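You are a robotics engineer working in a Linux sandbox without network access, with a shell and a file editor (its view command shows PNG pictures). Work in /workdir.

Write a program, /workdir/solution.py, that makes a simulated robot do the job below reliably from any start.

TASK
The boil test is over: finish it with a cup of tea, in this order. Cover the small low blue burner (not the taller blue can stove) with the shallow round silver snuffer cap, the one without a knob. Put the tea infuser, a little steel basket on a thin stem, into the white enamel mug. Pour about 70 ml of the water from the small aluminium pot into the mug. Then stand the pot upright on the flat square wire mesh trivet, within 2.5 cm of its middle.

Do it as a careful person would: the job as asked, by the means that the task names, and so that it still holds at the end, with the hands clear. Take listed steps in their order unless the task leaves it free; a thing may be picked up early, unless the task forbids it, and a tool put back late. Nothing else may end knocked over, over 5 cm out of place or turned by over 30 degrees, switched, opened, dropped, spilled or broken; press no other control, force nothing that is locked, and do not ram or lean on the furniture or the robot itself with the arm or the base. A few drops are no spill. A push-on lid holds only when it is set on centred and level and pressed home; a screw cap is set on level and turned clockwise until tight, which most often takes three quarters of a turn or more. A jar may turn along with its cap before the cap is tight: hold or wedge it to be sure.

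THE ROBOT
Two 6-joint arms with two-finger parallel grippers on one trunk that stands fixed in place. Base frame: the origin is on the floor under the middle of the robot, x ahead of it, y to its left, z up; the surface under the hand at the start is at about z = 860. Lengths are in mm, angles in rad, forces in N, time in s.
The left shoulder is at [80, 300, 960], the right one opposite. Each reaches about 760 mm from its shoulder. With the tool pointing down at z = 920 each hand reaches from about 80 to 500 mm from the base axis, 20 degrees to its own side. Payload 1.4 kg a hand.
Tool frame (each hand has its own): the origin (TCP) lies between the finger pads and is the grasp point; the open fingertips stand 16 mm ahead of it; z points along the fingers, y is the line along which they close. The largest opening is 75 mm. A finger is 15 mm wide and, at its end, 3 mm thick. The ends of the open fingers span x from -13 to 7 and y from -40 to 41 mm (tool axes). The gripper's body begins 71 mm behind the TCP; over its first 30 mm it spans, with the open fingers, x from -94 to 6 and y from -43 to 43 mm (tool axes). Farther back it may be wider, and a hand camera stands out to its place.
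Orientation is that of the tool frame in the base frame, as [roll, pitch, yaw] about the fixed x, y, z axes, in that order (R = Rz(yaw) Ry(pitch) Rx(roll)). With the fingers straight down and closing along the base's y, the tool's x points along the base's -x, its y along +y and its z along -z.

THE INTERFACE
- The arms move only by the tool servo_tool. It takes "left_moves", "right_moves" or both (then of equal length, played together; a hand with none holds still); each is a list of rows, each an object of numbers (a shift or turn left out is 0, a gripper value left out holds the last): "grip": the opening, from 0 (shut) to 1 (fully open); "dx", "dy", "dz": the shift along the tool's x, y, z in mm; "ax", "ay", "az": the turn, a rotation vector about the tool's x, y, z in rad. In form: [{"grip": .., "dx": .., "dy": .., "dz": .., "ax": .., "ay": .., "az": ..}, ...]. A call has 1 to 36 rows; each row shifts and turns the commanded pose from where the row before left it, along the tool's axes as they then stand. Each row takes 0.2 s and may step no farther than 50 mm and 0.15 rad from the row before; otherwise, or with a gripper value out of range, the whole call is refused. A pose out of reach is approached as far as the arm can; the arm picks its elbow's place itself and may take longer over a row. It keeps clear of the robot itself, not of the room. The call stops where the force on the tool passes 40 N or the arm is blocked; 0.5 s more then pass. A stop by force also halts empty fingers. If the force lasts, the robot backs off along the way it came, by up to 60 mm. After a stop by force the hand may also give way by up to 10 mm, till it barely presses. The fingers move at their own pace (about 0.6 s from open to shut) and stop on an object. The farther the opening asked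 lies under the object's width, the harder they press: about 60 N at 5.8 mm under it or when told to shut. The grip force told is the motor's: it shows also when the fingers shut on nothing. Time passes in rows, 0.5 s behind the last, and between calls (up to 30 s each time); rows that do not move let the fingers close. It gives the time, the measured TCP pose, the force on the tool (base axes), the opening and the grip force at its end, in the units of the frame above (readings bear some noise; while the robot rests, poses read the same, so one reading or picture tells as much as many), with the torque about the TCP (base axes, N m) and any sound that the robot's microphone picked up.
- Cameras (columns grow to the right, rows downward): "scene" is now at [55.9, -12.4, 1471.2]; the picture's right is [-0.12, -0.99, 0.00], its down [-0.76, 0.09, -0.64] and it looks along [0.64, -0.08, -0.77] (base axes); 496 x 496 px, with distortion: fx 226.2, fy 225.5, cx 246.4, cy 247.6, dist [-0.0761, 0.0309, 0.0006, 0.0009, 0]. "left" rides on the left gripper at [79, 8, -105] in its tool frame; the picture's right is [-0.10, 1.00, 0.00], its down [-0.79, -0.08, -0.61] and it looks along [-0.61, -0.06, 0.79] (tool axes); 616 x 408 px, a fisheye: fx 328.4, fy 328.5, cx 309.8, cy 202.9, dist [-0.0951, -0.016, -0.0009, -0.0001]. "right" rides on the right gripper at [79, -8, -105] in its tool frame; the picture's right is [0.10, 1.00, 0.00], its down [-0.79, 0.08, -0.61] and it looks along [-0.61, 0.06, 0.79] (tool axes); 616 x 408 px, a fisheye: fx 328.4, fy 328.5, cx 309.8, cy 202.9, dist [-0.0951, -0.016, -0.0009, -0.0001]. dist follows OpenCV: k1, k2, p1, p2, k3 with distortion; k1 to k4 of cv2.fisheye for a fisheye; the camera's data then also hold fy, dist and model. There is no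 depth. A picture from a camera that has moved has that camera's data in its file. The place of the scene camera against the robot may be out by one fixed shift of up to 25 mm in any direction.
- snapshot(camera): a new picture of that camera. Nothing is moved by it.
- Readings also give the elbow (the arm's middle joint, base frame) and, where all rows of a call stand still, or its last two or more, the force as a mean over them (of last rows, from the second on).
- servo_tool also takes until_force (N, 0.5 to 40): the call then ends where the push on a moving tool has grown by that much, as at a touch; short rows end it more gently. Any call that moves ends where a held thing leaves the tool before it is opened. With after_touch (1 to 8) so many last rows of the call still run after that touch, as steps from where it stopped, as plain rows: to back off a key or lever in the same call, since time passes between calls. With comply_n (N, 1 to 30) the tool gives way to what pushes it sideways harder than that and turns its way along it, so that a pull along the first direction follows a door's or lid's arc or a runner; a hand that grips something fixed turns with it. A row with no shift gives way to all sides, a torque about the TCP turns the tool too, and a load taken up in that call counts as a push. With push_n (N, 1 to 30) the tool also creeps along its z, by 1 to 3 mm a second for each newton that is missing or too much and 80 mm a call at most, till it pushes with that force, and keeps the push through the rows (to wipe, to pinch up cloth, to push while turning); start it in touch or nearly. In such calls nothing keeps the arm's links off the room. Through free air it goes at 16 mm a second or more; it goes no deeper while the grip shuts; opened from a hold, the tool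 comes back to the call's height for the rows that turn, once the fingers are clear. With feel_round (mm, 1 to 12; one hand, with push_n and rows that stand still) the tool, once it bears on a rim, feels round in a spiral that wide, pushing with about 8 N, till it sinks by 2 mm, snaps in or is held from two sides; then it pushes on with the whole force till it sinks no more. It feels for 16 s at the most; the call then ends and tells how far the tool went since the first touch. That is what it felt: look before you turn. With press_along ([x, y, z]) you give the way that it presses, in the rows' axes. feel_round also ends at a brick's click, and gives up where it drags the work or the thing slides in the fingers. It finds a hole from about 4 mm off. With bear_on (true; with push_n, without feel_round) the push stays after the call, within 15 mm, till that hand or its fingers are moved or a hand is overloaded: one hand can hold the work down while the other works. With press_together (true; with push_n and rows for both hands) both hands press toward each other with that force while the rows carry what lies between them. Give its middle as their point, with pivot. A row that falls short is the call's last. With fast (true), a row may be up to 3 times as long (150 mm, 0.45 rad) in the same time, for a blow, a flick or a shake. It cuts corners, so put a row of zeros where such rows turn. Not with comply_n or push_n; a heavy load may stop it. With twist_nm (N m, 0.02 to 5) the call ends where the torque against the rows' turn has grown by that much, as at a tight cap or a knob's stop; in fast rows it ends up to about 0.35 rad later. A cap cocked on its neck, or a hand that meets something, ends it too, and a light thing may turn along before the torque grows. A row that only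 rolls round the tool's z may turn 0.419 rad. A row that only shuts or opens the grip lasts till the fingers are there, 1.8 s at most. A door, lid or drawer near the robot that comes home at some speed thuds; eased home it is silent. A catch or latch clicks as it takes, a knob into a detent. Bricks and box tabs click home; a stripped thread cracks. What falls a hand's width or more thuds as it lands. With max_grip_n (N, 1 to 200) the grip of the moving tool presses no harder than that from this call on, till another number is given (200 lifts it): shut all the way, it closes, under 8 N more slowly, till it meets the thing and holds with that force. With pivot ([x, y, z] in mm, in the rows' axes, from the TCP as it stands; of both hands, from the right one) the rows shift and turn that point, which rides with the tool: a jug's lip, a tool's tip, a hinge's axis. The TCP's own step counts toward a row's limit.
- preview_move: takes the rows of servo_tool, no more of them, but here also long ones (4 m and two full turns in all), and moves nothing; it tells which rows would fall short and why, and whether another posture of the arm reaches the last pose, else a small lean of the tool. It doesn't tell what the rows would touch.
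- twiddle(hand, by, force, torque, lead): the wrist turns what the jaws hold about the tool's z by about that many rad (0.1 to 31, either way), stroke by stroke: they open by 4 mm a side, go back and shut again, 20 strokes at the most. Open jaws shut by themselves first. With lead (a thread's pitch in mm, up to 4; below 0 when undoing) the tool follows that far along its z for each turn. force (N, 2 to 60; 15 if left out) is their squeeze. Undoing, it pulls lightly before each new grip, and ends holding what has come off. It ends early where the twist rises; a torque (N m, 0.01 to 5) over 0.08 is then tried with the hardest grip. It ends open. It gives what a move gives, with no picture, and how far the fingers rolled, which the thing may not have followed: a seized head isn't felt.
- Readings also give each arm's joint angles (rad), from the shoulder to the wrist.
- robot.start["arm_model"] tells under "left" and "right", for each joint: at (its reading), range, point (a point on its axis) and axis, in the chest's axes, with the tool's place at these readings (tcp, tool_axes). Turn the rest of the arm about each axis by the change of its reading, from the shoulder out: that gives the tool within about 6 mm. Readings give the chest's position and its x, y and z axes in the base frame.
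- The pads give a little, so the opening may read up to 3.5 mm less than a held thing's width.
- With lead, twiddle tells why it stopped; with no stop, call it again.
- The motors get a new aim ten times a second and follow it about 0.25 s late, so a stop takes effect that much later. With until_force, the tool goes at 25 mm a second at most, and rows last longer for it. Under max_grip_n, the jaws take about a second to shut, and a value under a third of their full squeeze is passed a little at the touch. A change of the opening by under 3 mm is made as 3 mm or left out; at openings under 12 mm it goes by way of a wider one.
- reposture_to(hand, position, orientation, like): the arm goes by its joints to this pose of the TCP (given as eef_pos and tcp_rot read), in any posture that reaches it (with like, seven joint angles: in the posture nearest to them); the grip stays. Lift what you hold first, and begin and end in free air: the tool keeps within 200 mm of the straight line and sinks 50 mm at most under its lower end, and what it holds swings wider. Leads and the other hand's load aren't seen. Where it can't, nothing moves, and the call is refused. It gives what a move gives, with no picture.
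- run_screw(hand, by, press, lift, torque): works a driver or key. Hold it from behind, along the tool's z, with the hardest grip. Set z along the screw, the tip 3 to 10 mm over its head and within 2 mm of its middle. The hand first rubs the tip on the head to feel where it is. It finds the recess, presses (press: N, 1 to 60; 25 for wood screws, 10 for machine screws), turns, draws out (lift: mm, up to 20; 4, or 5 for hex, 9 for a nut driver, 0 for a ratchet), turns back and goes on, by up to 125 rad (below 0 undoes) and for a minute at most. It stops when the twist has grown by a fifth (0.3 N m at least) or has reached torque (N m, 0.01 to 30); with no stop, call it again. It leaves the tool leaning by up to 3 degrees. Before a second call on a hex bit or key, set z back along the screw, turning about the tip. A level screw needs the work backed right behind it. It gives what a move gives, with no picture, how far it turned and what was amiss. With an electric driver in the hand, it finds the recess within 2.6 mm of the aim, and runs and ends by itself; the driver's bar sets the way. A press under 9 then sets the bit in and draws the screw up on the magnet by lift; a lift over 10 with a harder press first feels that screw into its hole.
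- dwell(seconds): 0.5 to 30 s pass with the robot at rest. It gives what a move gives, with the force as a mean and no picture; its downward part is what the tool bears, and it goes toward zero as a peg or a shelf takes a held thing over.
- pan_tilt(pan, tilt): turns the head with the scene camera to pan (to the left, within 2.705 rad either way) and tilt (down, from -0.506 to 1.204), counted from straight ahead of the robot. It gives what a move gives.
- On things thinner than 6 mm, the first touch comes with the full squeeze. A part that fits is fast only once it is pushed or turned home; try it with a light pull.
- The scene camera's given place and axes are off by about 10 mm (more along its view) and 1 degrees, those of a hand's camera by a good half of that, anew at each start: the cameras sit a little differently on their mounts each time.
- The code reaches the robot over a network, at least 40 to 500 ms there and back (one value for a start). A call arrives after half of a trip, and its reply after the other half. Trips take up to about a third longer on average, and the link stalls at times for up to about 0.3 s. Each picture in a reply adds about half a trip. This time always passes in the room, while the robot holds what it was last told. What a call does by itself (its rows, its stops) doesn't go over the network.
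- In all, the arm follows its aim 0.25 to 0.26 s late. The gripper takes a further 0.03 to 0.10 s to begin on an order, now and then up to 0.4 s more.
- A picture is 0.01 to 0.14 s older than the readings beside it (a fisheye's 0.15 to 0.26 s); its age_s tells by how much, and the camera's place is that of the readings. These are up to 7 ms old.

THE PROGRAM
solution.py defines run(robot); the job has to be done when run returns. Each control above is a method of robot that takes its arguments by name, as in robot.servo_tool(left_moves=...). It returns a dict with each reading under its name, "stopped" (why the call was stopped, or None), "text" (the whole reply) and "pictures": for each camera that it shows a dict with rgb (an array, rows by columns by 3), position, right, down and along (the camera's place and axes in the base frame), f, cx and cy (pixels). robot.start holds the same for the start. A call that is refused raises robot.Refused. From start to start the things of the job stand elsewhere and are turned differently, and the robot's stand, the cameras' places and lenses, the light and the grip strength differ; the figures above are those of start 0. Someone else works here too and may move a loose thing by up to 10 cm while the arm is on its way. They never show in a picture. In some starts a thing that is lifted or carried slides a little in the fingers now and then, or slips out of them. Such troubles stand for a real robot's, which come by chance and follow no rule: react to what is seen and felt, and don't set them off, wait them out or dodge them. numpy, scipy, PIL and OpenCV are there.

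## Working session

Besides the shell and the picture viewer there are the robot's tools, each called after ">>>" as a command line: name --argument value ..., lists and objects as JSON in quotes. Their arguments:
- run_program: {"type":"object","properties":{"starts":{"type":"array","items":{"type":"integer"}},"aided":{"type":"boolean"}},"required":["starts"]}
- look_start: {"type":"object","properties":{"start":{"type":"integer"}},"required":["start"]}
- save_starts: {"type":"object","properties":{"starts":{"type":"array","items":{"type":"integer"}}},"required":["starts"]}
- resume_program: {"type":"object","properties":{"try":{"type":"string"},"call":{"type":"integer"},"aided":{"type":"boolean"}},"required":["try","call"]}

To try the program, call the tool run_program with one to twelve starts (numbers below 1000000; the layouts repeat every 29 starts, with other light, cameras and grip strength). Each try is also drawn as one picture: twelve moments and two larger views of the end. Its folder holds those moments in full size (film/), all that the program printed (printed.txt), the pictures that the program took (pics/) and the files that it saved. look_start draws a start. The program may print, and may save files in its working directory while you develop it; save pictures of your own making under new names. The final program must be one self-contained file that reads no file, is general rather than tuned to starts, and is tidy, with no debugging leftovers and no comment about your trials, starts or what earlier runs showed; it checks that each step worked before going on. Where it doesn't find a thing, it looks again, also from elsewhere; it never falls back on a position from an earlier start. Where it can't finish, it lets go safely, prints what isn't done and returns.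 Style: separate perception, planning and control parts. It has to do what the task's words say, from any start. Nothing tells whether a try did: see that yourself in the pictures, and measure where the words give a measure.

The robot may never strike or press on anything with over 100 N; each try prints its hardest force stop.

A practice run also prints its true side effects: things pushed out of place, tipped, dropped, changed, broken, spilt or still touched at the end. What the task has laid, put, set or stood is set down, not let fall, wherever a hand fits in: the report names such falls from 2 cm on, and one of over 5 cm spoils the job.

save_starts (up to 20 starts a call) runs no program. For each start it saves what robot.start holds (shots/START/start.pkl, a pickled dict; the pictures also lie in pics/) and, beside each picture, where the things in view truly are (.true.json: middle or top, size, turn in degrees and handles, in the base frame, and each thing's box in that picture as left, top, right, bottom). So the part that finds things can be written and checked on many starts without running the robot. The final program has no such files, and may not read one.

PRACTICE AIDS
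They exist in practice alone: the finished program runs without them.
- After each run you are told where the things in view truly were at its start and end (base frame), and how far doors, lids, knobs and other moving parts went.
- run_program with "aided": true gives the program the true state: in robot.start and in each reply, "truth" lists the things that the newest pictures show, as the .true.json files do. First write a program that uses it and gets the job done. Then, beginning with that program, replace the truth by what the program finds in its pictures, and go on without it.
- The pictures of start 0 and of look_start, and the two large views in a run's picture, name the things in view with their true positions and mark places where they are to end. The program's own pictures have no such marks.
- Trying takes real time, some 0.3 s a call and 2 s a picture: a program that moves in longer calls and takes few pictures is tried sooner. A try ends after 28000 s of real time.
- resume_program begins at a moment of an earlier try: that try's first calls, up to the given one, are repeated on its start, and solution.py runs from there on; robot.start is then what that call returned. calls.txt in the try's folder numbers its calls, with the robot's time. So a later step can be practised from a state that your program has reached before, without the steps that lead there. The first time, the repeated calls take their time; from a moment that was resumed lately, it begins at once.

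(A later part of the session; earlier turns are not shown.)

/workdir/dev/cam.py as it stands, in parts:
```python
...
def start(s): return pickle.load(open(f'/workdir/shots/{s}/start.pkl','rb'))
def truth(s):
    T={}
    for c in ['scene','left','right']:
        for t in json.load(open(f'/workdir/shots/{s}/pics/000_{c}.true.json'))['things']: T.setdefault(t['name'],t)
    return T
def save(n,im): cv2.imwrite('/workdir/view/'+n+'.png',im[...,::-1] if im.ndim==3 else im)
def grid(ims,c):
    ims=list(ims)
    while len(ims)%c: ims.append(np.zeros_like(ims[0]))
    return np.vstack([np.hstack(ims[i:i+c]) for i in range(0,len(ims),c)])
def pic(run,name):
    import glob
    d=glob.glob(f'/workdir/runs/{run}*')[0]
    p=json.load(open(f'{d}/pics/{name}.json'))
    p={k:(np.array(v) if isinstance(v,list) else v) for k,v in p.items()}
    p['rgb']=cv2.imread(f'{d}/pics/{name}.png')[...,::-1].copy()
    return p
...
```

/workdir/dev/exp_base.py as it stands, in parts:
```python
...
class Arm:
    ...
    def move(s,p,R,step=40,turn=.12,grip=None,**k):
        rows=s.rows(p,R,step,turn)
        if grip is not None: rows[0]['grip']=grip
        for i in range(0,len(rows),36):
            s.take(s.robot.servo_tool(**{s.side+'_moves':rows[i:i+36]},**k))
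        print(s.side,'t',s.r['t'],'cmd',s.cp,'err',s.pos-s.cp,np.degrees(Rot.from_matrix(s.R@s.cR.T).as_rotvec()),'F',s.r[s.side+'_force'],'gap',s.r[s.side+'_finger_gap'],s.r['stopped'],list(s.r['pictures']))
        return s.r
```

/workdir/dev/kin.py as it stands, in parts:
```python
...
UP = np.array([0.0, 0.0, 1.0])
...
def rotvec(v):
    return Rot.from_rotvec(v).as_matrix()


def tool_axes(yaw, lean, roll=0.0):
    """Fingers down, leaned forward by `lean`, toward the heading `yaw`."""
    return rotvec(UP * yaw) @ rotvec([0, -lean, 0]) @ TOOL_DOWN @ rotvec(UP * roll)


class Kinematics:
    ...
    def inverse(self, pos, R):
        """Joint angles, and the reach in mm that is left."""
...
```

View /workdir/view/a.png

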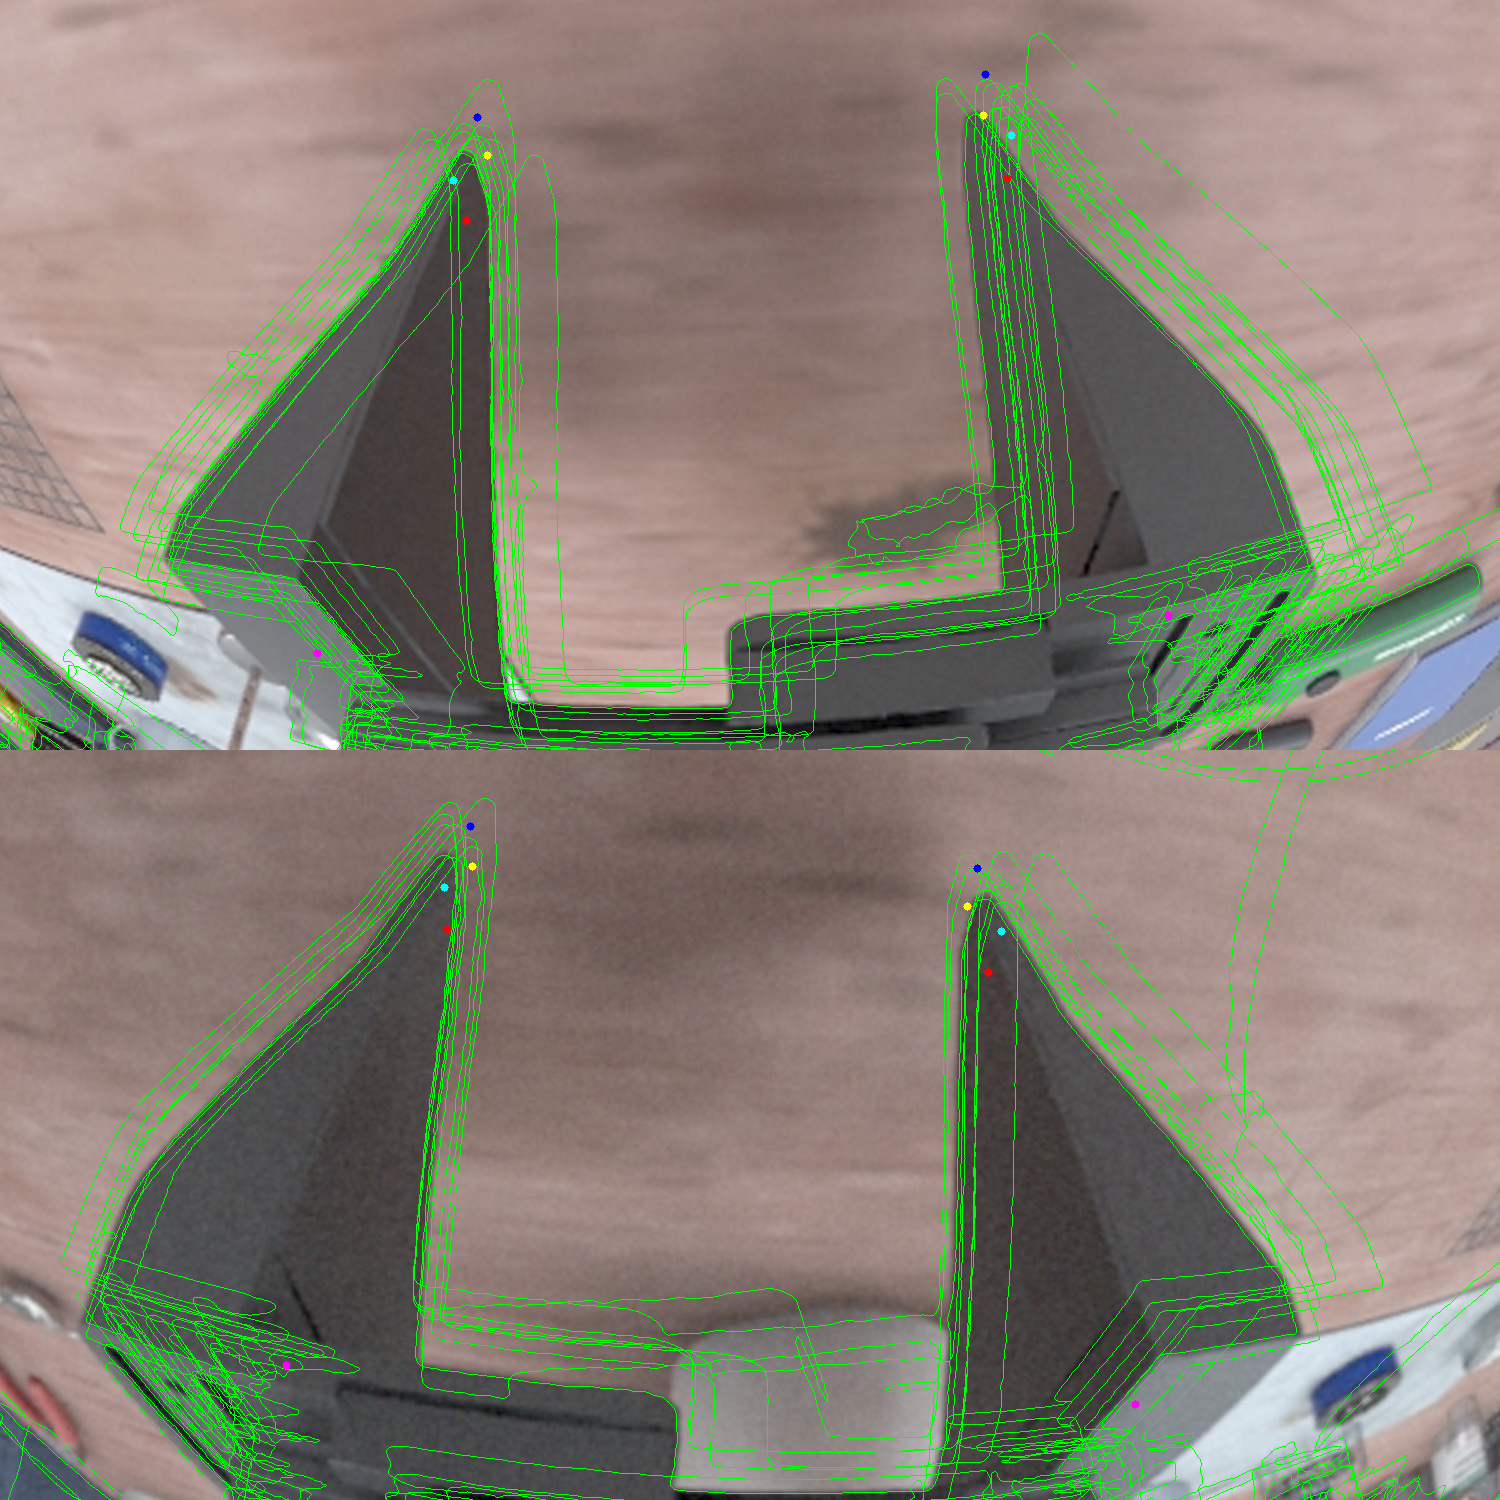

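```bash
cd /workdir/dev; cat > view.py <<'E'
from kin import *
import cv2

BENCH_Z = 860.0
SHEET_Z = 861.5


def unit(v):
    return v / np.linalg.norm(v, axis=-1, keepdims=True)


def blur(image, sigma):
    return cv2.GaussianBlur(image, (0, 0), sigma)


class View:
    """A picture with its lens and the best known pose of its camera."""

    def __init__(self, picture):
        self.rgb = picture["rgb"].astype(np.float32)
        self.focal = np.array([picture["f"], picture.get("fy", picture["f"])])
        self.centre = np.array([picture["cx"], picture["cy"]])
        self.dist = np.array(picture.get("dist", np.zeros(5)), float)
        self.fisheye = picture.get("model") == "fisheye"
        self.pos = np.array(picture["position"], float)
        self.R = Rot.from_matrix(np.column_stack([picture[k] for k in ("right", "down", "along")])).as_matrix()
        self.clear = np.ones(self.rgb.shape[:2], np.float32)
        self.clear[:2] = self.clear[-2:] = self.clear[:, :2] = self.clear[:, -2:] = 0
        if self.fisheye:
            rows, cols = np.indices(self.clear.shape)
            self.clear[np.hypot(cols - self.centre[0], rows - self.centre[1]) > 0.92 * self.focal[0]] = 0

    def project(self, points):
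        x, y, z = np.moveaxis((points - self.pos) @ self.R, -1, 0)
        k = self.dist
        if self.fisheye:
            r = np.hypot(x, y) + 1e-9
            t = np.minimum(np.arctan2(r, z), 1.4)
            gain = t * np.polyval([k[3], k[2], k[1], k[0], 1], t * t) / r
            a, b = x * gain, y * gain
        else:
            z = np.maximum(z, 1.0)
            x, y = x / z, y / z
            r2 = x * x + y * y
            gain = np.polyval([k[4], k[1], k[0], 1], r2)
            a = x * gain + 2 * k[2] * x * y + k[3] * (r2 + 2 * x * x)
            b = y * gain + k[2] * (r2 + 2 * y * y) + 2 * k[3] * x * y
        return np.stack([a, b], -1) * self.focal + self.centre

    def rays(self, pixels):
        """Unit directions, in the camera's axes, of these pixels."""
        flat = ((np.asarray(pixels, float) - self.centre) / self.focal).reshape(-1, 1, 2)
        undo = cv2.fisheye.undistortPoints if self.fisheye else cv2.undistortPoints
        xy = undo(flat, np.eye(3), self.dist).reshape(-1, 2)
        return unit(np.column_stack([xy, np.ones(len(xy))]))


def sample(image, pixels):
    """Interpolated values of an image at any array of pixel places; zero outside."""
    flat = np.clip(pixels, -9, 9999).reshape(-1, 2).astype(np.float32)
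    rows = np.pad(flat, ((0, -len(flat) % 512), (0, 0))).reshape(-1, 512, 2)
    values = cv2.remap(image, rows, None, cv2.INTER_LINEAR)
    return values.reshape((-1,) + image.shape[2:])[:len(flat)].reshape(pixels.shape[:-1] + image.shape[2:])


def level_grid(xs, ys, z):
    x, y = np.meshgrid(xs, ys, indexing="ij")
    return np.stack([x, y, np.full(x.shape, z)], -1)


class BenchMap:
    """Finds true camera poses by matching the bench's texture between pictures."""

    CELL = 1.5
    PATCH = 14
    GRID = level_grid(np.arange(280, 940, CELL), np.arange(-520, 520, CELL), BENCH_Z)

    def __init__(self):
        self.views, self.ties = [], []

    def overhead(self, view):
        """The picture as seen from straight above: texture, usable cells, sheet cells, mm per pixel."""
        pixels = view.project(self.GRID)
        rgb = sample(view.rgb, pixels) + 8
        distance = np.linalg.norm(self.GRID - view.pos, axis=-1)
        steep = max(view.pos[2] - BENCH_Z, 1) / distance
        grain = (distance / view.focal[0] / np.sqrt(steep)).astype(np.float32)
        usable = (sample(view.clear, pixels) > 0.99) & (steep > 0.22) & (grain < 6)
        light = np.log(rgb.mean(-1))
        weight = usable.astype(np.float32)
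        smooth = blur(rgb, 1.5)
        redness = np.log(smooth[..., 0] / smooth[..., 1])
        wood = usable & (redness > 0.13) & (redness < 0.55)
        level = np.median(light[wood]) if wood.any() else 0
        sheet = usable & (redness <= 0.13) & (light > level + 0.1)
        return dict(light=light, weight=weight, flat=(wood | sheet).astype(np.float32), sheet=sheet.astype(np.float32), grain=grain)

    @staticmethod
    def texture(top, sigma):
        mean = lambda s: blur(top["light"] * top["weight"], s) / (blur(top["weight"], s) + 1e-6)
        return np.tanh((mean(sigma) - mean(6)) / 0.08) * top["weight"]

    def match(self, a, top_a, b, top_b, search):
        """Ties between two pictures: the rays along which both see the same bit of bench."""
        n, cell = self.PATCH, self.CELL
        box = lambda image: cv2.blur(image, (2 * n + 1, 2 * n + 1))
        good = (box(top_a["weight"] * top_b["weight"]) > 0.97) & (box(top_a["flat"]) > 0.8)
        edge = n + search
        good[:edge] = good[-edge:] = good[:, :edge] = good[:, -edge:] = False
        places = np.argwhere(good[::n, ::n]) * n
        if len(places) < 8:
            return None
        grain_a, grain_b = (np.median(t["grain"][good]) / cell for t in (top_a, top_b))
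        soften = lambda own, other: np.sqrt(0.6 + 0.6 * max(other ** 2 - own ** 2, 0))
        image_a, image_b = self.texture(top_a, soften(grain_a, grain_b)), self.texture(top_b, soften(grain_b, grain_a))
        sheet = box(top_a["sheet"])
        found = []
        for i, j in places:
            score = cv2.matchTemplate(image_b[i - edge:i + edge + 1, j - edge:j + edge + 1],
                                      image_a[i - n:i + n + 1, j - n:j + n + 1], cv2.TM_CCOEFF_NORMED)
            _, best, _, (v, u) = cv2.minMaxLoc(score)
            if best < 0.6 or min(u, v) == 0 or max(u, v) == 2 * search:
                continue
            s = score[u - 1:u + 2, v - 1:v + 2].astype(float)
            cross = (s[0, 2] + s[2, 0] - s[0, 0] - s[2, 2]) / 4
            curve = np.array([[2 * best - s[0, 1] - s[2, 1], cross], [cross, 2 * best - s[1, 0] - s[1, 2]]])
            if np.linalg.det(curve) < 1e-5:
                continue
            step = np.linalg.solve(curve, [(s[2, 1] - s[0, 1]) / 2, (s[1, 2] - s[1, 0]) / 2])
            shift = (np.array([u, v]) - search + np.clip(step, -1, 1)) * cell
            sharp = np.linalg.cholesky(curve * 12 / (1.04 - best)).T / cell
            found.append((self.GRID[i, j], self.GRID[i, j] + [*shift, 0], sharp, min(1, 1.5 * sheet[i, j])))
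        if len(found) < 8:
            return None
        here, there, sharp, on_sheet = map(np.array, zip(*found))
        reach = there - b.pos
        to_bench = np.eye(3)[:2] - reach[:, :2, None] / reach[:, 2, None, None] * UP
        gain = sharp @ to_bench @ b.R * np.linalg.norm(reach, axis=1)[:, None, None]
        return dict(a=a, b=b, ray_a=unit(here - a.pos) @ a.R, ray_b=unit(reach) @ b.R, gain=gain,
                    z=BENCH_Z + (SHEET_Z - BENCH_Z) * on_sheet)

    @staticmethod
    def misfit(tie):
        """Residuals of a tie, and their derivatives by the shift and turn of either camera."""
        a, b = tie["a"], tie["b"]
        ray = tie["ray_a"] @ a.R.T
        out = ray * ((tie["z"] - a.pos[2]) / np.minimum(ray[:, 2], -0.02))[:, None]
        back = a.pos + out - b.pos
        length = np.linalg.norm(back, axis=1)[:, None, None]
        gain = tie["gain"] @ b.R.T / length
        slide = gain @ (np.eye(3) - out[:, :, None] / out[:, 2, None, None] * UP)
        by_a = np.concatenate([slide, np.cross(out[:, None], slide)], 2)
        by_b = -np.concatenate([gain, np.cross(back[:, None], gain)], 2)
        return (gain @ back[:, :, None])[..., 0], by_a, by_b

    def adjust(self, free, ties, softness):
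        """Moves the free cameras to where ties and expected poses agree best; gives their covariance."""
        index = {id(v): slice(6 * i, 6 * i + 6) for i, v in enumerate(free)}
        for soft in softness:
            H, g = np.zeros((6 * len(free),) * 2), np.zeros(6 * len(free))
            for view in free:
                pos, R, spread = view.expected
                s = index[id(view)]
                H[s, s] += np.diag(spread ** -2)
                g[s] += np.r_[view.pos - pos, Rot.from_matrix(view.R @ R.T).as_rotvec()] / spread ** 2
            for tie in ties:
                error, *slopes = self.misfit(tie)
                weight = 1 / (1 + (error ** 2).sum(1) / soft ** 2)
                parts = [(index[id(v)], (J * weight[:, None, None]).reshape(-1, 6))
                         for v, J in zip((tie["a"], tie["b"]), slopes) if id(v) in index]
                for s, J in parts:
                    g[s] += J.T @ (error * weight[:, None]).ravel()
                    for t, K in parts:
                        H[s, t] += J.T @ K
            for view, step in zip(free, -np.linalg.solve(H, g).reshape(-1, 6)):
                view.pos, view.R = view.pos + step[:3], rotvec(step[3:]) @ view.R
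        return np.linalg.inv(H)

    def locate(self, view, keep=False):
        """Corrects the view's pose; tells how many ties agree. A kept view joins the map."""
        for search, partners, softness in ((30, 2, np.geomspace(60, 3, 14)), (8, 3, np.geomspace(12, 2.5, 8)), (3, 5, [2.5] * 5)):
            top = self.overhead(view)
            worth = lambda v: -(top["weight"] * v.top["weight"] / (top["grain"] ** 2 + v.top["grain"] ** 2 + 6)).sum()
            ties = [self.match(view, top, v, v.top, search) for v in sorted(self.views, key=worth)[:partners]]
            ties = [t for t in ties if t]
            cov = self.adjust([view], ties, softness)
        view.cov = cov
        agreeing = sum(int((np.linalg.norm(self.misfit(t)[0], axis=1) < 2.5).sum()) for t in ties)
        view.total = sum(len(t["z"]) for t in ties)
        if keep:
            self.add(view, ties)
        return agreeing

    def add(self, view, ties=()):
        self.views.append(view)
        self.ties += ties
        self.adjust(self.views, self.ties, [4, 3, 2.5, 2.5])
        for v in self.views:
            v.top = self.overhead(v)
E
cat > t2.py <<'E'
from cam import pic,save,grid,truth; from view import *; import time
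np.set_printoptions(precision=2,suppress=True,linewidth=160)
M=BenchMap()
for n in '031_scene 026_scene 008_right 010_right 020_left 023_left 025_left 012_right 014_right 017_right 000_left 000_scene'.split():
    v=View(pic('003',n)); v.name=n
    if 'scene' in n: v.expected=(v.pos,v.R,np.r_[[15]*3,[.015]*3])
    else:
        v.expected=(v.pos,v.R,np.r_[[10]*3,[.07]*3])
        dark=(blur(v.rgb[...,0],2)<75).astype(np.uint8); dark[:140]=0
        v.clear[cv2.dilate(dark,np.ones((9,9)))>0]=0
    t=time.time()
    if not M.views: M.add(v); continue
    k=M.locate(v,True)
    print(n,k,v.total,v.pos-v.expected[0],np.degrees(Rot.from_matrix(v.R@v.expected[1].T).as_rotvec()),np.sqrt(np.diag(v.cov))*[1,1,1,57,57,57],round(time.time()-t,1))
for v in M.views: print(v.name,v.pos-v.expected[0],np.degrees(Rot.from_matrix(v.R@v.expected[1].T).as_rotvec()))
e=np.concatenate([M.misfit(t)[0] for t in M.ties]);print(np.median(abs(e),0)*1.48)
T=truth(0);ims=[]
for v in M.views:
    im=(sample(v.rgb,v.project(M.GRID))*(.4+.6*v.top['weight'][...,None])).astype(np.uint8)
    c=T['square mesh trivet']['centre']
    f=lambda x,y:(int(round((y+520)/1.5)),int(round((x-280)/1.5)))
    cv2.rectangle(im,f(c[0]-40,c[1]-40),f(c[0]+40,c[1]+40),(0,255,0))
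    ims.append(im[::-1,::-1][40:,50:-50])
save('a',grid(ims[1:10],3))
E
python3 t2.py
```

```text
026_scene 575 577 [  0.03   0.   -31.59] [-0.    0.83 -0.  ] [0.06 0.2  0.13 0.01 0.01 0.01] 0.7
008_right 497 553 [-10.08  11.63 -23.15] [0.57 1.23 1.53] [0.11 0.11 0.16 0.02 0.02 0.01] 0.8
010_right 0 0 [0. 0. 0.] [-0.  0.  0.] [10.   10.   10.    3.99  3.99  3.99] 0.8
020_left 341 353 [-10.66 -31.74 -21.75] [0.5  2.75 4.98] [0.14 0.12 0.18 0.02 0.03 0.02] 0.9
023_left 73 78 [-10.2  -20.86  -8.56] [0.21 4.4  3.74] [1.33 1.82 2.23 0.18 0.24 0.14] 1.1
025_left 36 46 [  2.45  -0.22 -20.96] [-1.56  5.27  2.64] [0.73 1.14 0.86 0.2  0.18 0.15] 1.0
012_right 192 232 [ -2.77  11.32 -15.32] [-0.61  1.74  0.32] [0.15 0.13 0.13 0.01 0.02 0.02] 1.0
014_right 527 566 [ -4.63  18.01 -22.76] [-0.23  1.74  1.25] [0.05 0.06 0.06 0.01 0.01 0.01] 1.0
017_right 165 189 [  3.74   4.59 -22.2 ] [-1.06  1.65  0.3 ] [0.11 0.18 0.15 0.02 0.03 0.03] 0.9
000_left 242 246 [  4.59 -43.2  -15.48] [0.72 2.54 4.58] [0.06 0.14 0.09 0.01 0.03 0.02] 0.9
000_scene 1611 1644 [  43.11   18.73 -133.72] [ 0.66  0.2  -0.08] [0.03 0.08 0.07 0.01 0.   0.  ] 2.0
031_scene [  43.09   18.73 -133.75] [ 0.66  0.19 -0.08]
026_scene [  43.14   18.75 -133.76] [ 0.66  0.2  -0.08]
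008_right [ -3.9   73.99 -48.49] [0.66 1.21 1.41]
010_right [  4.07  26.53 -39.72] [-0.42  1.87  0.04]
020_left [-13.67 -31.7  -39.84] [0.49 2.71 4.94]
023_left [-29.43 -44.52 -36.04] [-0.44  4.01  4.28]
025_left [ -1.28 -52.42 -43.31] [-0.35  5.97  2.98]
012_right [ -6.55  21.21 -28.21] [-0.5   1.69  0.12]
014_right [-11.47  36.04 -31.58] [-0.24  1.76  1.28]
017_right [  3.76   4.67 -22.55] [-1.06  1.65  0.29]
000_left [  0.98 -58.79 -22.91] [0.7  2.53 4.65]
000_scene [  43.11   18.73 -133.72] [ 0.66  0.2  -0.08]
[0.52 0.52]
```

View /workdir/view/a.png

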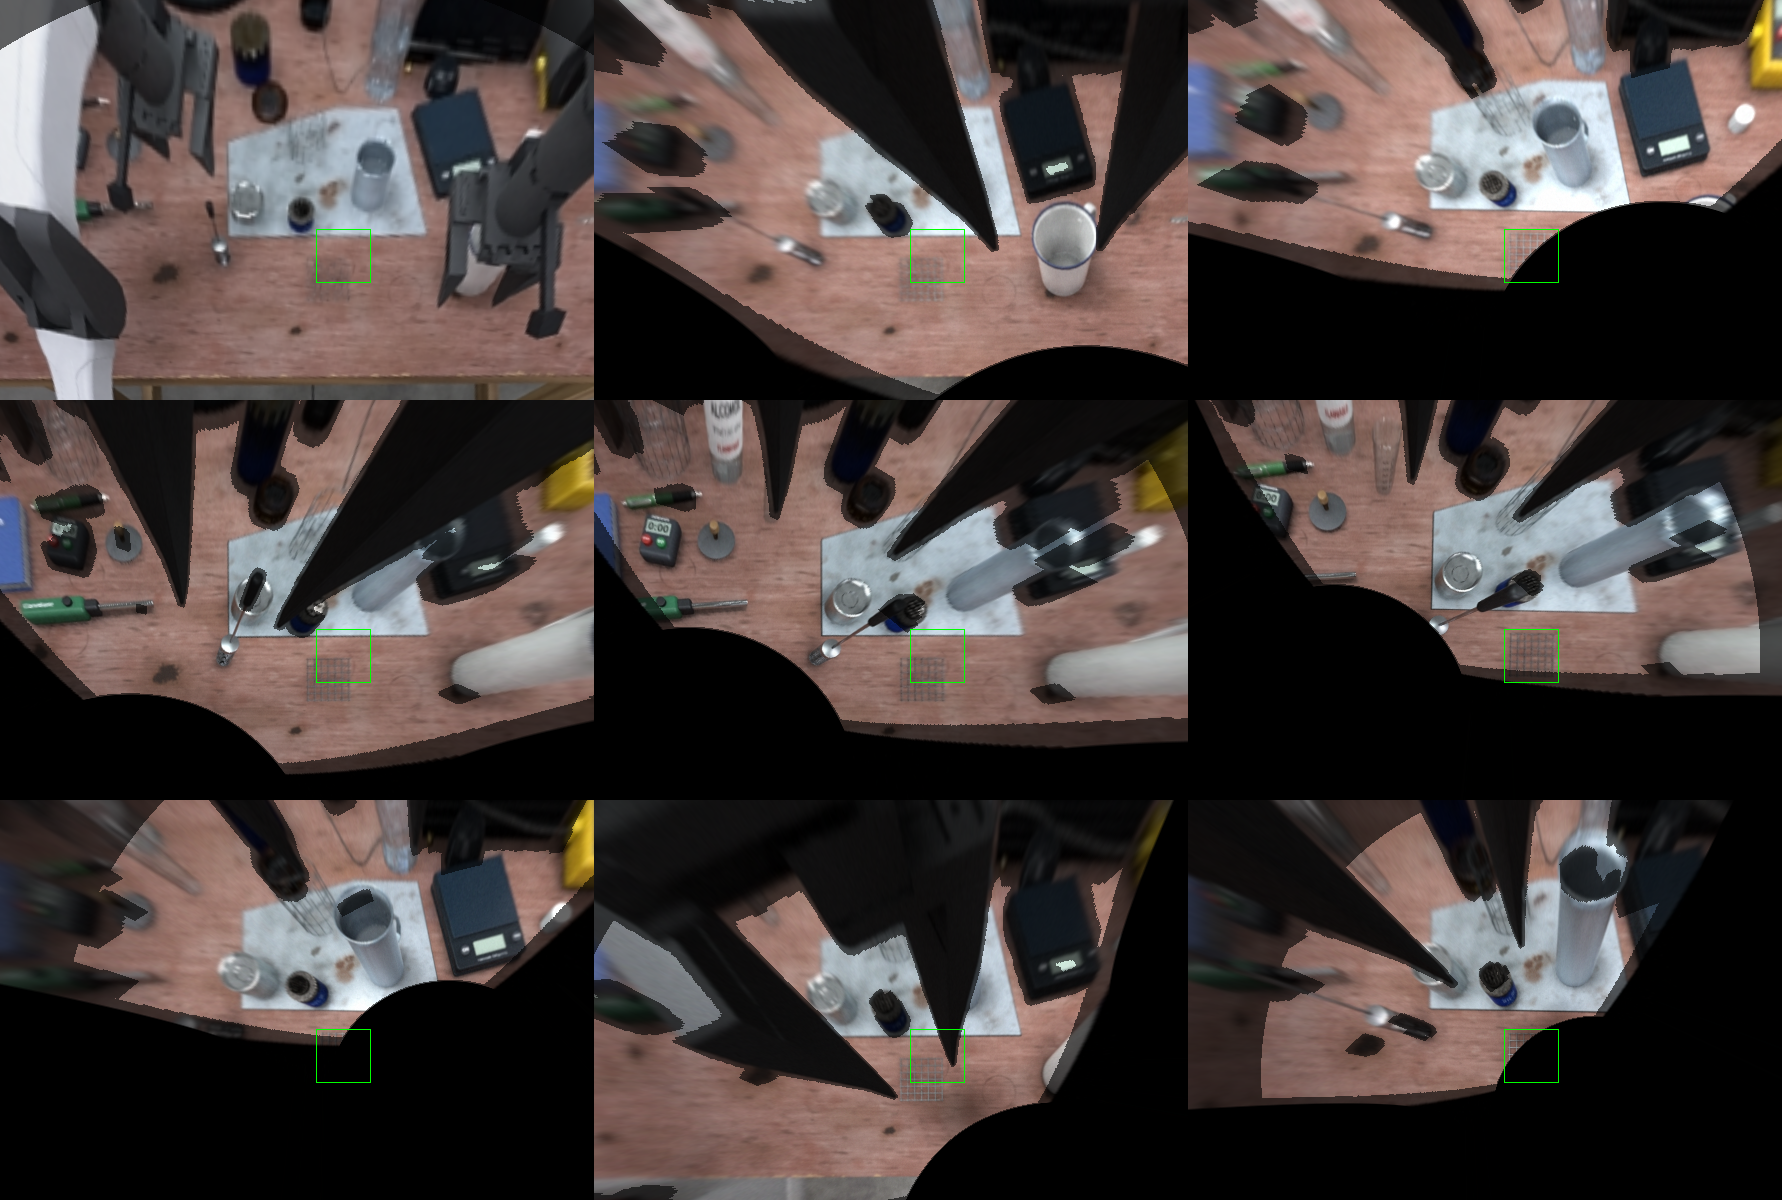

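```bash
cd /workdir/dev; python3 - <<'E'
s=open('view.py').read()
s=s.replace("""        slide = gain @""","""        error = gain @ back[:, :, None]
        gain = gain - error * back[:, None] / length ** 2
        slide = gain @""").replace("return (gain @ back[:, :, None])[..., 0], by_a, by_b","return error[..., 0], by_a, by_b")
open('view.py','w').write(s)
E
sed -i "s/'031_scene 026_scene 008/'000_scene 008/; s/ 000_left 000_scene/ 000_left/" t2.py; python3 t2.py
cat > t3.py <<'E'
from cam import start; from view import *
from scipy import ndimage
np.set_printoptions(precision=2,suppress=True,linewidth=160)
def fingertips(view,pos,R,gap):
    tips=[]
    for side in (-1,1):
        guess=view.project(pos+R@[3.5,side*(gap/2+1),16])
        k=4
        offs=np.stack(np.meshgrid(np.arange(-45,45,1/k),np.arange(-40,60,1/k)),-1)
        red=sample(blur(view.rgb[...,0],.8),guess+offs)
        back=np.median(red[:20*k]);dark=np.percentile(red[-20*k:],10)
        lab,n=ndimage.label(red<(back+dark)/2)
        big=np.bincount(lab[-1][lab[-1]>0]).argmax()
        rows,cols=np.nonzero(lab==big)
        top=rows.min()
        tips.append(guess+[cols[rows<top+4*k].mean()/k-45,top/k-40])
    return np.array(tips)
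for h in ['left','right']:
    A=[]
    for s in range(40):
        d=start(s);v=View(d['pictures'][h])
        if d[h+'_eef_pos'][0]<350: continue
        R=Rot.from_euler('xyz',d[h+'_tcp_rot']).as_matrix();t=np.array(d[h+'_eef_pos'])
        r=v.rays(fingertips(v,t,R,75))@v.R.T@R
        M=np.column_stack([-r[0],r[1]]);l,res,*_=np.linalg.lstsq(M,[0,77,0],rcond=None)
        mid=(r*l[:,None]).mean(0)+[79,8 if h=='left' else -8,-105]
        A.append([*mid,np.sqrt(res[0]),*(R.T@(v.pos-t))])
    A=np.array(A);print(h,len(A),A.mean(0),np.median(A,0),A.std(0),abs(A-A.mean(0)).max(0))
E
python3 t3.py
```

```text
008_right 283 299 [ 2.93 -3.47  7.64] [0.57 1.2  1.46] [0.17 0.18 0.22 0.02 0.03 0.02] 0.5
010_right 351 402 [ 0.03 -4.95  2.98] [-0.57  2.22  1.69] [0.12 0.14 0.15 0.02 0.02 0.02] 0.7
020_left 592 612 [ 2.2  -0.39  2.62] [0.44 2.74 4.97] [0.07 0.09 0.1  0.01 0.01 0.01] 1.0
023_left 713 760 [-0.25 -2.14  0.38] [-0.67  3.84  4.44] [0.06 0.06 0.07 0.01 0.01 0.01] 1.0
025_left 61 80 [-23.16  -0.35 -23.35] [-0.92 -4.05  3.81] [0.3  0.61 0.69 0.05 0.09 0.05] 1.1
012_right 399 453 [ 5.29 -5.4   1.66] [-0.51  1.93  1.05] [0.11 0.1  0.1  0.01 0.02 0.02] 1.0
014_right 586 625 [ 6.31 -1.47  4.35] [-0.2   1.78  0.62] [0.05 0.07 0.06 0.01 0.01 0.01] 1.1
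017_right 373 413 [ 3.55 -2.32  1.16] [-1.06  1.74  1.04] [0.06 0.09 0.07 0.01 0.01 0.01] 1.0
000_left 309 317 [10.65 -1.55  4.56] [0.75 2.56 4.12] [0.07 0.13 0.09 0.01 0.02 0.02] 0.9
000_scene [ -6.13  16.76 -12.28] [ 0.64  0.19 -0.69]
008_right [-0.19  2.37  7.42] [0.73 1.23 0.85]
010_right [-0.98 -3.46  3.22] [-0.45  2.1   0.93]
020_left [6.68 2.63 3.42] [0.5  2.71 4.32]
023_left [ 4.15 -0.24  1.04] [-0.62  3.83  3.93]
025_left [-27.13   0.25 -23.96] [-0.89 -4.02  3.76]
012_right [ 2.37 -4.31  1.25] [-0.5   1.89  1.05]
014_right [ 4.7  -1.1   4.53] [-0.21  1.78  0.7 ]
017_right [ 2.46 -2.05  1.26] [-1.07  1.74  1.15]
000_left [10.65 -1.55  4.56] [0.75 2.56 4.12]
[0.72 0.75]
left 38 [   6.33    0.13   13.31    0.4    79.15    7.73 -104.44] [   6.11    0.2    12.68    0.35   79.07    7.73 -104.46] [4.53 3.64 4.95 0.29 0.53 0.55 0.19] [10.95 10.7  17.91  0.76  1.12  1.09  0.36]
right 26 [   8.16   -1.07   11.64    0.35   79.36   -7.7  -104.62] [   8.53   -1.56   12.15    0.27   79.53   -7.53 -104.69] [5.14 3.39 6.23 0.28 0.86 0.84 0.26] [16.94  9.18 16.96  0.72  1.34  1.91  0.97]
```

```bash
cd /workdir/dev; cat kin.py exp_base.py - > ../solution.py <<'E'
def run(robot):
    import io,contextlib
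    with contextlib.redirect_stdout(io.StringIO()) as o: go(robot)
    open('log.txt','w').write(o.getvalue())
def go(robot):
    L,Rr=Arm(robot,'left'),Arm(robot,'right')
    rad=np.radians; log=[]; rng=np.random.default_rng(int(robot.start['pictures']['scene']['f']*10))
    def snap(a,cam=None):
        r=robot.snapshot(camera=cam or a.side); log.append(dict(cam=cam or a.side,pic=r['pictures'][cam or a.side],r={k:v for k,v in a.r.items() if k not in('pictures','text')}))
    for a,s in((L,1),(Rr,-1)):
        a.move(a.cp+[0,0,60],a.cR); a.move([min(a.cp[0],470),300*s,1000],tool_axes(0,rad(15))); a.move([300,400*s,1050],tool_axes(.3*s,0))
    snap(L,'scene')
    for a,s in((L,1),(Rr,-1)):
        a.move([380,300*s,1020],tool_axes(0,0)); snap(a)
        for g in(.6,.2): a.move(a.cp,a.cR,grip=g); a.move(a.cp,a.cR); snap(a)
        a.move(a.cp,a.cR,grip=1.)
        n=0
        while n<16:
            p=np.array([rng.uniform(330,680),s*rng.uniform(-20,330),rng.uniform(1000,1130)])
            v=p-a.kin.base; R=tool_axes(np.arctan2(v[1],v[0])+rng.uniform(-.35,.35),rad(rng.uniform(0,45)),rng.uniform(-.3,.3))
            q,m=a.kin.inverse(p,R)
            if m<5 or abs(q[4])>1.45: continue
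            a.move(p,R); snap(a); n+=1
            if n==3:
                for w in([.15,.15,.15],[-.15,-.15,-.15]):
                    a.move(p-[20,0,0],R@rotvec(w)); a.move(p,R); snap(a)
        a.move([300,400*s,1050],tool_axes(.3*s,0))
    pickle.dump(dict(log=log,start=robot.start),open('log.pkl','wb'))
E
```

```text
(no output)
```

>>> run_program --starts '[1,3,11]' --aided true

```text
start 1: the program ran to its end; ended at 108 s after 103 calls; force stops 0; side effects: none; picture: runs/004_start1/film.png
truly, at the start (base frame, mm): silver snuffer cap middle [622.0, 147.0, 871.0], turned -111.0 degrees; small blue burner middle [626.0, 8.0, 873.0], turned -140.0 degrees; steel tea infuser middle [540.0, 152.0, 912.0], turned -136.0 degrees; enamel mug middle [556.0, -243.0, 900.0], turned 116.0 degrees; aluminium pot middle [757.0, -48.0, 891.0], turned 93.0 degrees; mesh trivet top top [495.0, 30.0, 862.0], turned -90.0 degrees; square mesh trivet middle [495.0, 30.0, 861.0], turned -90.0 degrees; lighter trigger middle [617.0, 490.0, 881.0], slid to -0.0 (shut 0.0, open 3.0); scale power button middle [669.0, -182.0, 876.0], slid to -0.0 (shut 0.0, open 2.0); scale tare button middle [693.0, -265.0, 876.0], slid to -0.0 (shut 0.0, open 2.0); green long lighter middle [619.0, 463.0, 870.0], turned -86.0 degrees; teaspoon middle [605.0, -500.0, 867.0], turned -87.0 degrees; white bottle cap middle [740.0, -345.0, 867.0], turned -90.0 degrees; black digital scale middle [736.0, -207.0, 869.0], turned -74.0 degrees; aluminium pot lid middle [745.0, 405.0, 870.0], turned -90.0 degrees; stopwatch start button middle [717.0, 492.0, 878.0], slid to -0.0 (shut 0.0, open 2.0)
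truly, at the end (base frame, mm): silver snuffer cap middle [622.0, 147.0, 871.0], turned -111.0 degrees; small blue burner middle [626.0, 8.0, 873.0], turned -140.0 degrees; steel tea infuser middle [540.0, 152.0, 912.0], turned -136.0 degrees; enamel mug middle [556.0, -243.0, 900.0], turned 116.0 degrees; aluminium pot middle [757.0, -48.0, 891.0], turned 93.0 degrees; mesh trivet top top [495.0, 30.0, 862.0], turned -90.0 degrees; lighter trigger middle [617.0, 490.0, 881.0], slid to -0.0 (shut 0.0, open 3.0); green long lighter middle [619.0, 463.0, 870.0], turned -86.0 degrees; teaspoon middle [605.0, -500.0, 867.0], turned -87.0 degrees; square mesh trivet middle [495.0, 30.0, 861.0], turned -90.0 degrees; scale tare button middle [693.0, -265.0, 876.0], slid to -0.0 (shut 0.0, open 2.0); scale power button middle [669.0, -182.0, 876.0], slid to -0.0 (shut 0.0, open 2.0); stopwatch start button middle [717.0, 492.0, 878.0], slid to -0.0 (shut 0.0, open 2.0)
truly, parts that move: lighter trigger slides from 0 (shut) to 3 (open) mm: -0 at the start, -0 to -0 on the way, -0 at the end; scale power button slides from 0 (shut) to 2 (open) mm: -0 at the start, -0 to -0 on the way, -0 at the end; scale tare button slides from 0 (shut) to 2 (open) mm: -0 at the start, -0 to -0 on the way, -0 at the end; stopwatch start button slides from 0 (shut) to 2 (open) mm: -0 at the start, -0 to -0 on the way, -0 at the end; stopwatch reset button slides from 0 (shut) to 2 (open) mm: -0 at the start, -0 to -0 on the way, -0 at the end; thermometer power button slides from 0 (shut) to 2 (open) mm: -0 at the start, -0 to -0 on the way, -0 at the end; thermometer unit button slides from 0 (shut) to 2 (open) mm: -0 at the start, -0 to -0 on the way, -0 at the end

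start 3: the program ran to its end; ended at 95 s after 103 calls; force stops 0; side effects: none; picture: runs/004_start3/film.png
truly, at the start (base frame, mm): silver snuffer cap middle [668.0, 132.0, 871.0], turned 37.0 degrees; small blue burner middle [600.0, -40.0, 873.0], turned -171.0 degrees; steel tea infuser middle [423.0, 55.0, 912.0], turned -67.0 degrees; enamel mug middle [447.0, -202.0, 900.0], turned -41.0 degrees; aluminium pot middle [713.0, -102.0, 891.0], turned 149.0 degrees; mesh trivet top top [495.0, -20.0, 862.0], turned -90.0 degrees; lighter trigger middle [617.0, 440.0, 881.0], slid to -0.0 (shut 0.0, open 3.0); green long lighter middle [619.0, 413.0, 870.0], turned -86.0 degrees; square mesh trivet middle [495.0, -20.0, 861.0], turned -90.0 degrees; stopwatch start button middle [717.0, 442.0, 878.0], slid to -0.0 (shut 0.0, open 2.0); aluminium pot lid middle [745.0, 355.0, 870.0], turned -90.0 degrees; stopwatch reset button middle [722.0, 465.0, 878.0], slid to -0.0 (shut 0.0, open 2.0); scale power button middle [669.0, -232.0, 876.0], slid to -0.0 (shut 0.0, open 2.0); grey stopwatch middle [735.0, 450.0, 868.0], turned -102.0 degrees; scale tare button middle [693.0, -315.0, 876.0], slid to -0.0 (shut 0.0, open 2.0); small measuring cup middle [795.0, 255.0, 880.0], turned -70.0 degrees
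truly, at the end (base frame, mm): silver snuffer cap middle [668.0, 132.0, 871.0], turned 37.0 degrees; small blue burner middle [600.0, -40.0, 873.0], turned -171.0 degrees; steel tea infuser middle [423.0, 55.0, 912.0], turned -67.0 degrees; enamel mug middle [447.0, -202.0, 900.0], turned -41.0 degrees; aluminium pot middle [713.0, -102.0, 891.0], turned 149.0 degrees; mesh trivet top top [495.0, -20.0, 862.0], turned -90.0 degrees; green long lighter middle [619.0, 413.0, 870.0], turned -86.0 degrees; teaspoon middle [605.0, -550.0, 867.0], turned -87.0 degrees; stopwatch start button middle [717.0, 442.0, 878.0], slid to -0.0 (shut 0.0, open 2.0); stopwatch reset button middle [722.0, 465.0, 878.0], slid to -0.0 (shut 0.0, open 2.0)
truly, parts that move: lighter trigger slides from 0 (shut) to 3 (open) mm: -0 at the start, -0 to -0 on the way, -0 at the end; stopwatch start button slides from 0 (shut) to 2 (open) mm: -0 at the start, -0 to -0 on the way, -0 at the end; stopwatch reset button slides from 0 (shut) to 2 (open) mm: -0 at the start, -0 to -0 on the way, -0 at the end; scale power button slides from 0 (shut) to 2 (open) mm: -0 at the start, -0 to -0 on the way, -0 at the end; scale tare button slides from 0 (shut) to 2 (open) mm: -0 at the start, -0 to -0 on the way, -0 at the end

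start 11: the program ran to its end; ended at 97 s after 103 calls; force stops 0; side effects: none; picture: runs/004_start11/film.png
truly, at the start (base frame, mm): silver snuffer cap middle [683.0, 219.0, 871.0], turned -7.0 degrees; small blue burner middle [700.0, 145.0, 873.0], turned -90.0 degrees; steel tea infuser middle [426.0, 180.0, 912.0], turned -89.0 degrees; enamel mug middle [560.0, -24.0, 900.0], turned 75.0 degrees; aluminium pot middle [734.0, 50.0, 891.0], turned 159.0 degrees; mesh trivet top top [545.0, 130.0, 862.0], turned -90.0 degrees; square mesh trivet middle [545.0, 130.0, 861.0], turned -90.0 degrees; teaspoon middle [655.0, -400.0, 867.0], turned -87.0 degrees; aluminium heat sheet middle [744.0, 130.0, 861.0], turned -90.0 degrees; scale power button middle [719.0, -82.0, 876.0], slid to -0.0 (shut 0.0, open 2.0); sponge middle [690.0, -565.0, 876.0]; white bottle cap middle [790.0, -245.0, 867.0], turned -90.0 degrees; lighter trigger middle [667.0, 590.0, 881.0], slid to -0.0 (shut 0.0, open 3.0); green long lighter middle [669.0, 563.0, 870.0], turned -86.0 degrees; small mesh pot stand middle [789.0, 168.0, 880.0], turned -62.0 degrees; black digital scale middle [786.0, -107.0, 869.0], turned -74.0 degrees
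truly, at the end (base frame, mm): silver snuffer cap middle [683.0, 219.0, 871.0], turned -7.0 degrees; small blue burner middle [700.0, 145.0, 873.0], turned -90.0 degrees; steel tea infuser middle [426.0, 180.0, 912.0], turned -89.0 degrees; enamel mug middle [560.0, -24.0, 900.0], turned 75.0 degrees; aluminium pot middle [734.0, 50.0, 891.0], turned 159.0 degrees; mesh trivet top top [545.0, 130.0, 862.0], turned -90.0 degrees; teaspoon middle [655.0, -400.0, 867.0], turned -87.0 degrees; square mesh trivet middle [545.0, 130.0, 861.0], turned -90.0 degrees; lighter trigger middle [667.0, 590.0, 881.0], slid to -0.0 (shut 0.0, open 3.0); sponge middle [690.0, -565.0, 876.0]
truly, parts that move: scale power button slides from 0 (shut) to 2 (open) mm: -0 at the start, -0 to -0 on the way, -0 at the end; lighter trigger slides from 0 (shut) to 3 (open) mm: -0 at the start, -0 to -0 on the way, -0 at the end; scale tare button slides from 0 (shut) to 2 (open) mm: -0 at the start, -0 to -0 on the way, -0 at the end
```

```bash
cd /workdir/dev; cat >> cam.py <<'E'
def runlog(run):
    import glob
    return pickle.load(open(glob.glob(f'/workdir/runs/{run}')[0]+'/log.pkl','rb'))
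E
sed -n '1,/return np.array(tips)/p' t3.py > t4.py; cat >> t4.py <<'E'
from cam import runlog,save,grid
from scipy.optimize import least_squares
ims=[]
for run in ['004_start1','004_start3','004_start11']:
    D=runlog(run)
    for h in ['left','right']:
        E=[e for e in D['log'] if e['cam']==h][:2]
        rs=[];gs=[]
        for e in E:
            d=e['r'];v=View(e['pic']);R=Rot.from_euler('xyz',d[h+'_tcp_rot']).as_matrix();t=np.array(d[h+'_eef_pos'])
            gs.append(d[h+'_finger_gap']);rs.append(v.rays(fingertips(v,t,R,gs[-1]))@v.R.T@R)
        f=lambda x:np.concatenate([(unit(x[:3]+np.outer([-1,1],[0,g/2+x[3],0]))-r).ravel()*328 for g,r in zip(gs,rs)])
        o=least_squares(f,[-70,0,120,1.]);print(run,h,gs,o.x[:3]+[79,8 if h=='left' else -8,-105],o.x[3].round(2),abs(o.fun).max().round(2))
        C=np.array([Rot.from_euler('xyz',e['r'][h+'_tcp_rot']).as_matrix().T@(e['pic']['position']-e['r'][h+'_eef_pos']) for e in D['log'] if e['cam']==h]);print('    ',C.mean(0),C.std(0))
D=runlog('004_start3');e=D['log'][0];v=View(e['pic'])
save('a',grid([cv2.resize(e['pic']['rgb'],(616,408))]+[e['pic']['rgb'][::-1,::-1] for e in D['log'][1:4]]+[e['pic']['rgb'][::-1,::-1] for e in D['log'][22:24]],3))
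E
python3 t4.py
```

```text
004_start1 left [74.9, 44.9] [-19.63  -2.8   47.57] 11.61 3.25
     [  78.98    8.24 -104.01] [0.45 0.33 0.28]
004_start1 right [74.9, 44.9] [ 5.32 -2.75 10.69] 1.68 0.45
     [  80.29   -6.88 -105.15] [0.33 0.4  0.29]
004_start3 left [75.0, 45.0] [ 6.65 -6.83 16.28] 1.68 0.69
     [  78.99    7.38 -104.11] [0.22 0.31 0.24]
004_start3 right [75.0, 45.0] [-61.6   14.57 106.73] 36.31 10.12
     [  79.     -6.55 -104.51] [0.42 0.31 0.24]
004_start11 left [75.0, 45.0] [9.68 2.11 8.27] 1.73 0.43
     [  78.86    8.01 -104.3 ] [0.24 0.25 0.2 ]
004_start11 right [75.0, 45.0] [ 8.14 -1.9  13.64] 1.72 0.52
     [  79.84   -7.17 -105.13] [0.28 0.43 0.29]
```

```bash
cd /workdir/dev; sed -n '1,/return np.array(tips)/p' t3.py > t5.py; cat >> t5.py <<'E'
from cam import runlog,save,grid
for run,h in [('004_start3','left'),('004_start11','right')]:
    D=runlog(run);e=[e for e in D['log'] if e['cam']==h][0]
    d=e['r'];v=View(e['pic']);R=Rot.from_euler('xyz',d[h+'_tcp_rot']).as_matrix();t=np.array(d[h+'_eef_pos'])
    tp=fingertips(v,t,R,75);r=v.rays(tp)@v.R.T@R
    l=np.linalg.lstsq(np.column_stack([-r[0],r[1]]),[0,78.4,0],rcond=None)[0]
    c=np.array([5.7,0,14.7])-(r*l[:,None]).mean(0)
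    v.pos=c;v.R=R.T@v.R
    red=blur(v.rgb[...,0],1);gx=np.gradient(red,axis=1)
    print(run,h,c)
    for k,side in enumerate((-1,1)):
        I=[];O=[]
        pi=po=tp[k][0]
        for dy in range(3,150):
            row=int(tp[k][1])+dy
            xs=np.arange(int(pi)-3,int(pi)+4);pi=xs[np.argmax(-side*gx[row,xs])]
            xs=np.arange(int(po)-3,int(po)+4);po=xs[np.argmax(side*gx[row,xs])]
            if dy in(4,10,20,40,60,80,100,115,130,149):
                a,b=v.rays([[pi,row],[po,row]])@v.R.T
                n=np.array([1,0,-1.]);I.append((c+a*((np.array([0,0,16])-c)@n)/(a@n))*[1,side,1]-[0,37.5,0]);O.append((c+b*(6.3-c[0])/b[0])*[1,side,1]-[0,37.5,0])
        print(np.hstack([I,O]).round(1).tolist())
E
python3 t5.py
```

```text
004_start3 left [  78.15   14.96 -106.52]
[[1.3, 1.3, 17.3, 6.3, 3.0, 10.3], [-0.8, 0.3, 15.2, 6.3, 3.6, 5.7], [-4.2, -0.7, 11.8, 6.3, 4.8, -1.5], [-10.8, -0.9, 5.2, 6.3, 7.3, -14.5], [-17.3, -0.4, -1.3, 6.3, 11.6, -25.9], [-23.8, 0.2, -7.8, 6.3, 16.1, -36.4], [-30.3, 0.4, -14.3, 6.3, 16.8, -46.3], [-35.4, 0.6, -19.4, 6.3, 11.8, -52.7], [-40.5, 0.9, -24.5, 6.3, 3.9, -58.3], [-47.2, 2.0, -31.2, 6.3, 0.9, -65.3]]
[[2.2, 0.7, 18.2, 6.3, 2.9, 11.1], [0.3, -0.1, 16.3, 6.3, 4.1, 6.1], [-2.9, -0.6, 13.1, 6.3, 5.4, -1.5], [-9.3, -0.6, 6.7, 6.3, 8.5, -15.0], [-15.5, -0.5, 0.5, 6.3, 13.6, -27.0], [-21.8, 0.1, -5.8, 6.3, 16.0, -37.3], [-28.1, 0.9, -12.1, 6.3, 14.6, -46.0], [-32.8, 1.4, -16.8, 6.3, 13.1, -51.8], [-37.6, 1.5, -21.6, 6.3, 7.9, -56.5], [-44.0, 2.6, -28.0, 6.3, 5.7, -62.7]]
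004_start11 right [  76.74   -6.14 -103.76]
[[2.0, 0.6, 18.0, 6.3, 3.1, 10.6], [0.1, 0.2, 16.1, 6.3, 4.0, 5.7], [-3.1, -0.4, 12.9, 6.3, 5.3, -1.8], [-9.4, -0.4, 6.6, 6.3, 8.3, -15.2], [-15.5, -0.4, 0.5, 6.3, 13.0, -27.0], [-21.7, 0.2, -5.7, 6.3, 18.0, -37.8], [-27.9, 0.5, -11.9, 6.3, 22.0, -47.7], [-32.6, 1.1, -16.6, 6.3, 23.2, -54.3], [-37.4, 1.3, -21.4, 6.3, 23.1, -60.4], [-43.7, 2.0, -27.7, 6.3, 22.9, -67.7]]
[[1.6, 1.0, 17.6, 6.3, 3.0, 10.9], [-0.4, 0.6, 15.6, 6.3, 3.8, 6.4], [-3.7, -0.8, 12.3, 6.3, 5.2, -0.5], [-10.1, -0.9, 5.9, 6.3, 6.9, -13.1], [-16.4, -0.5, -0.4, 6.3, 1.6, -24.6], [-22.6, 0.1, -6.6, 6.3, 2.1, -34.3], [-28.9, 0.8, -12.9, 6.3, 2.7, -43.1], [-33.8, 0.9, -17.8, 6.3, 3.2, -49.2], [-38.7, 1.6, -22.7, 6.3, 3.0, -55.0], [-45.1, 2.1, -29.1, 6.3, -1.4, -61.5]]
```

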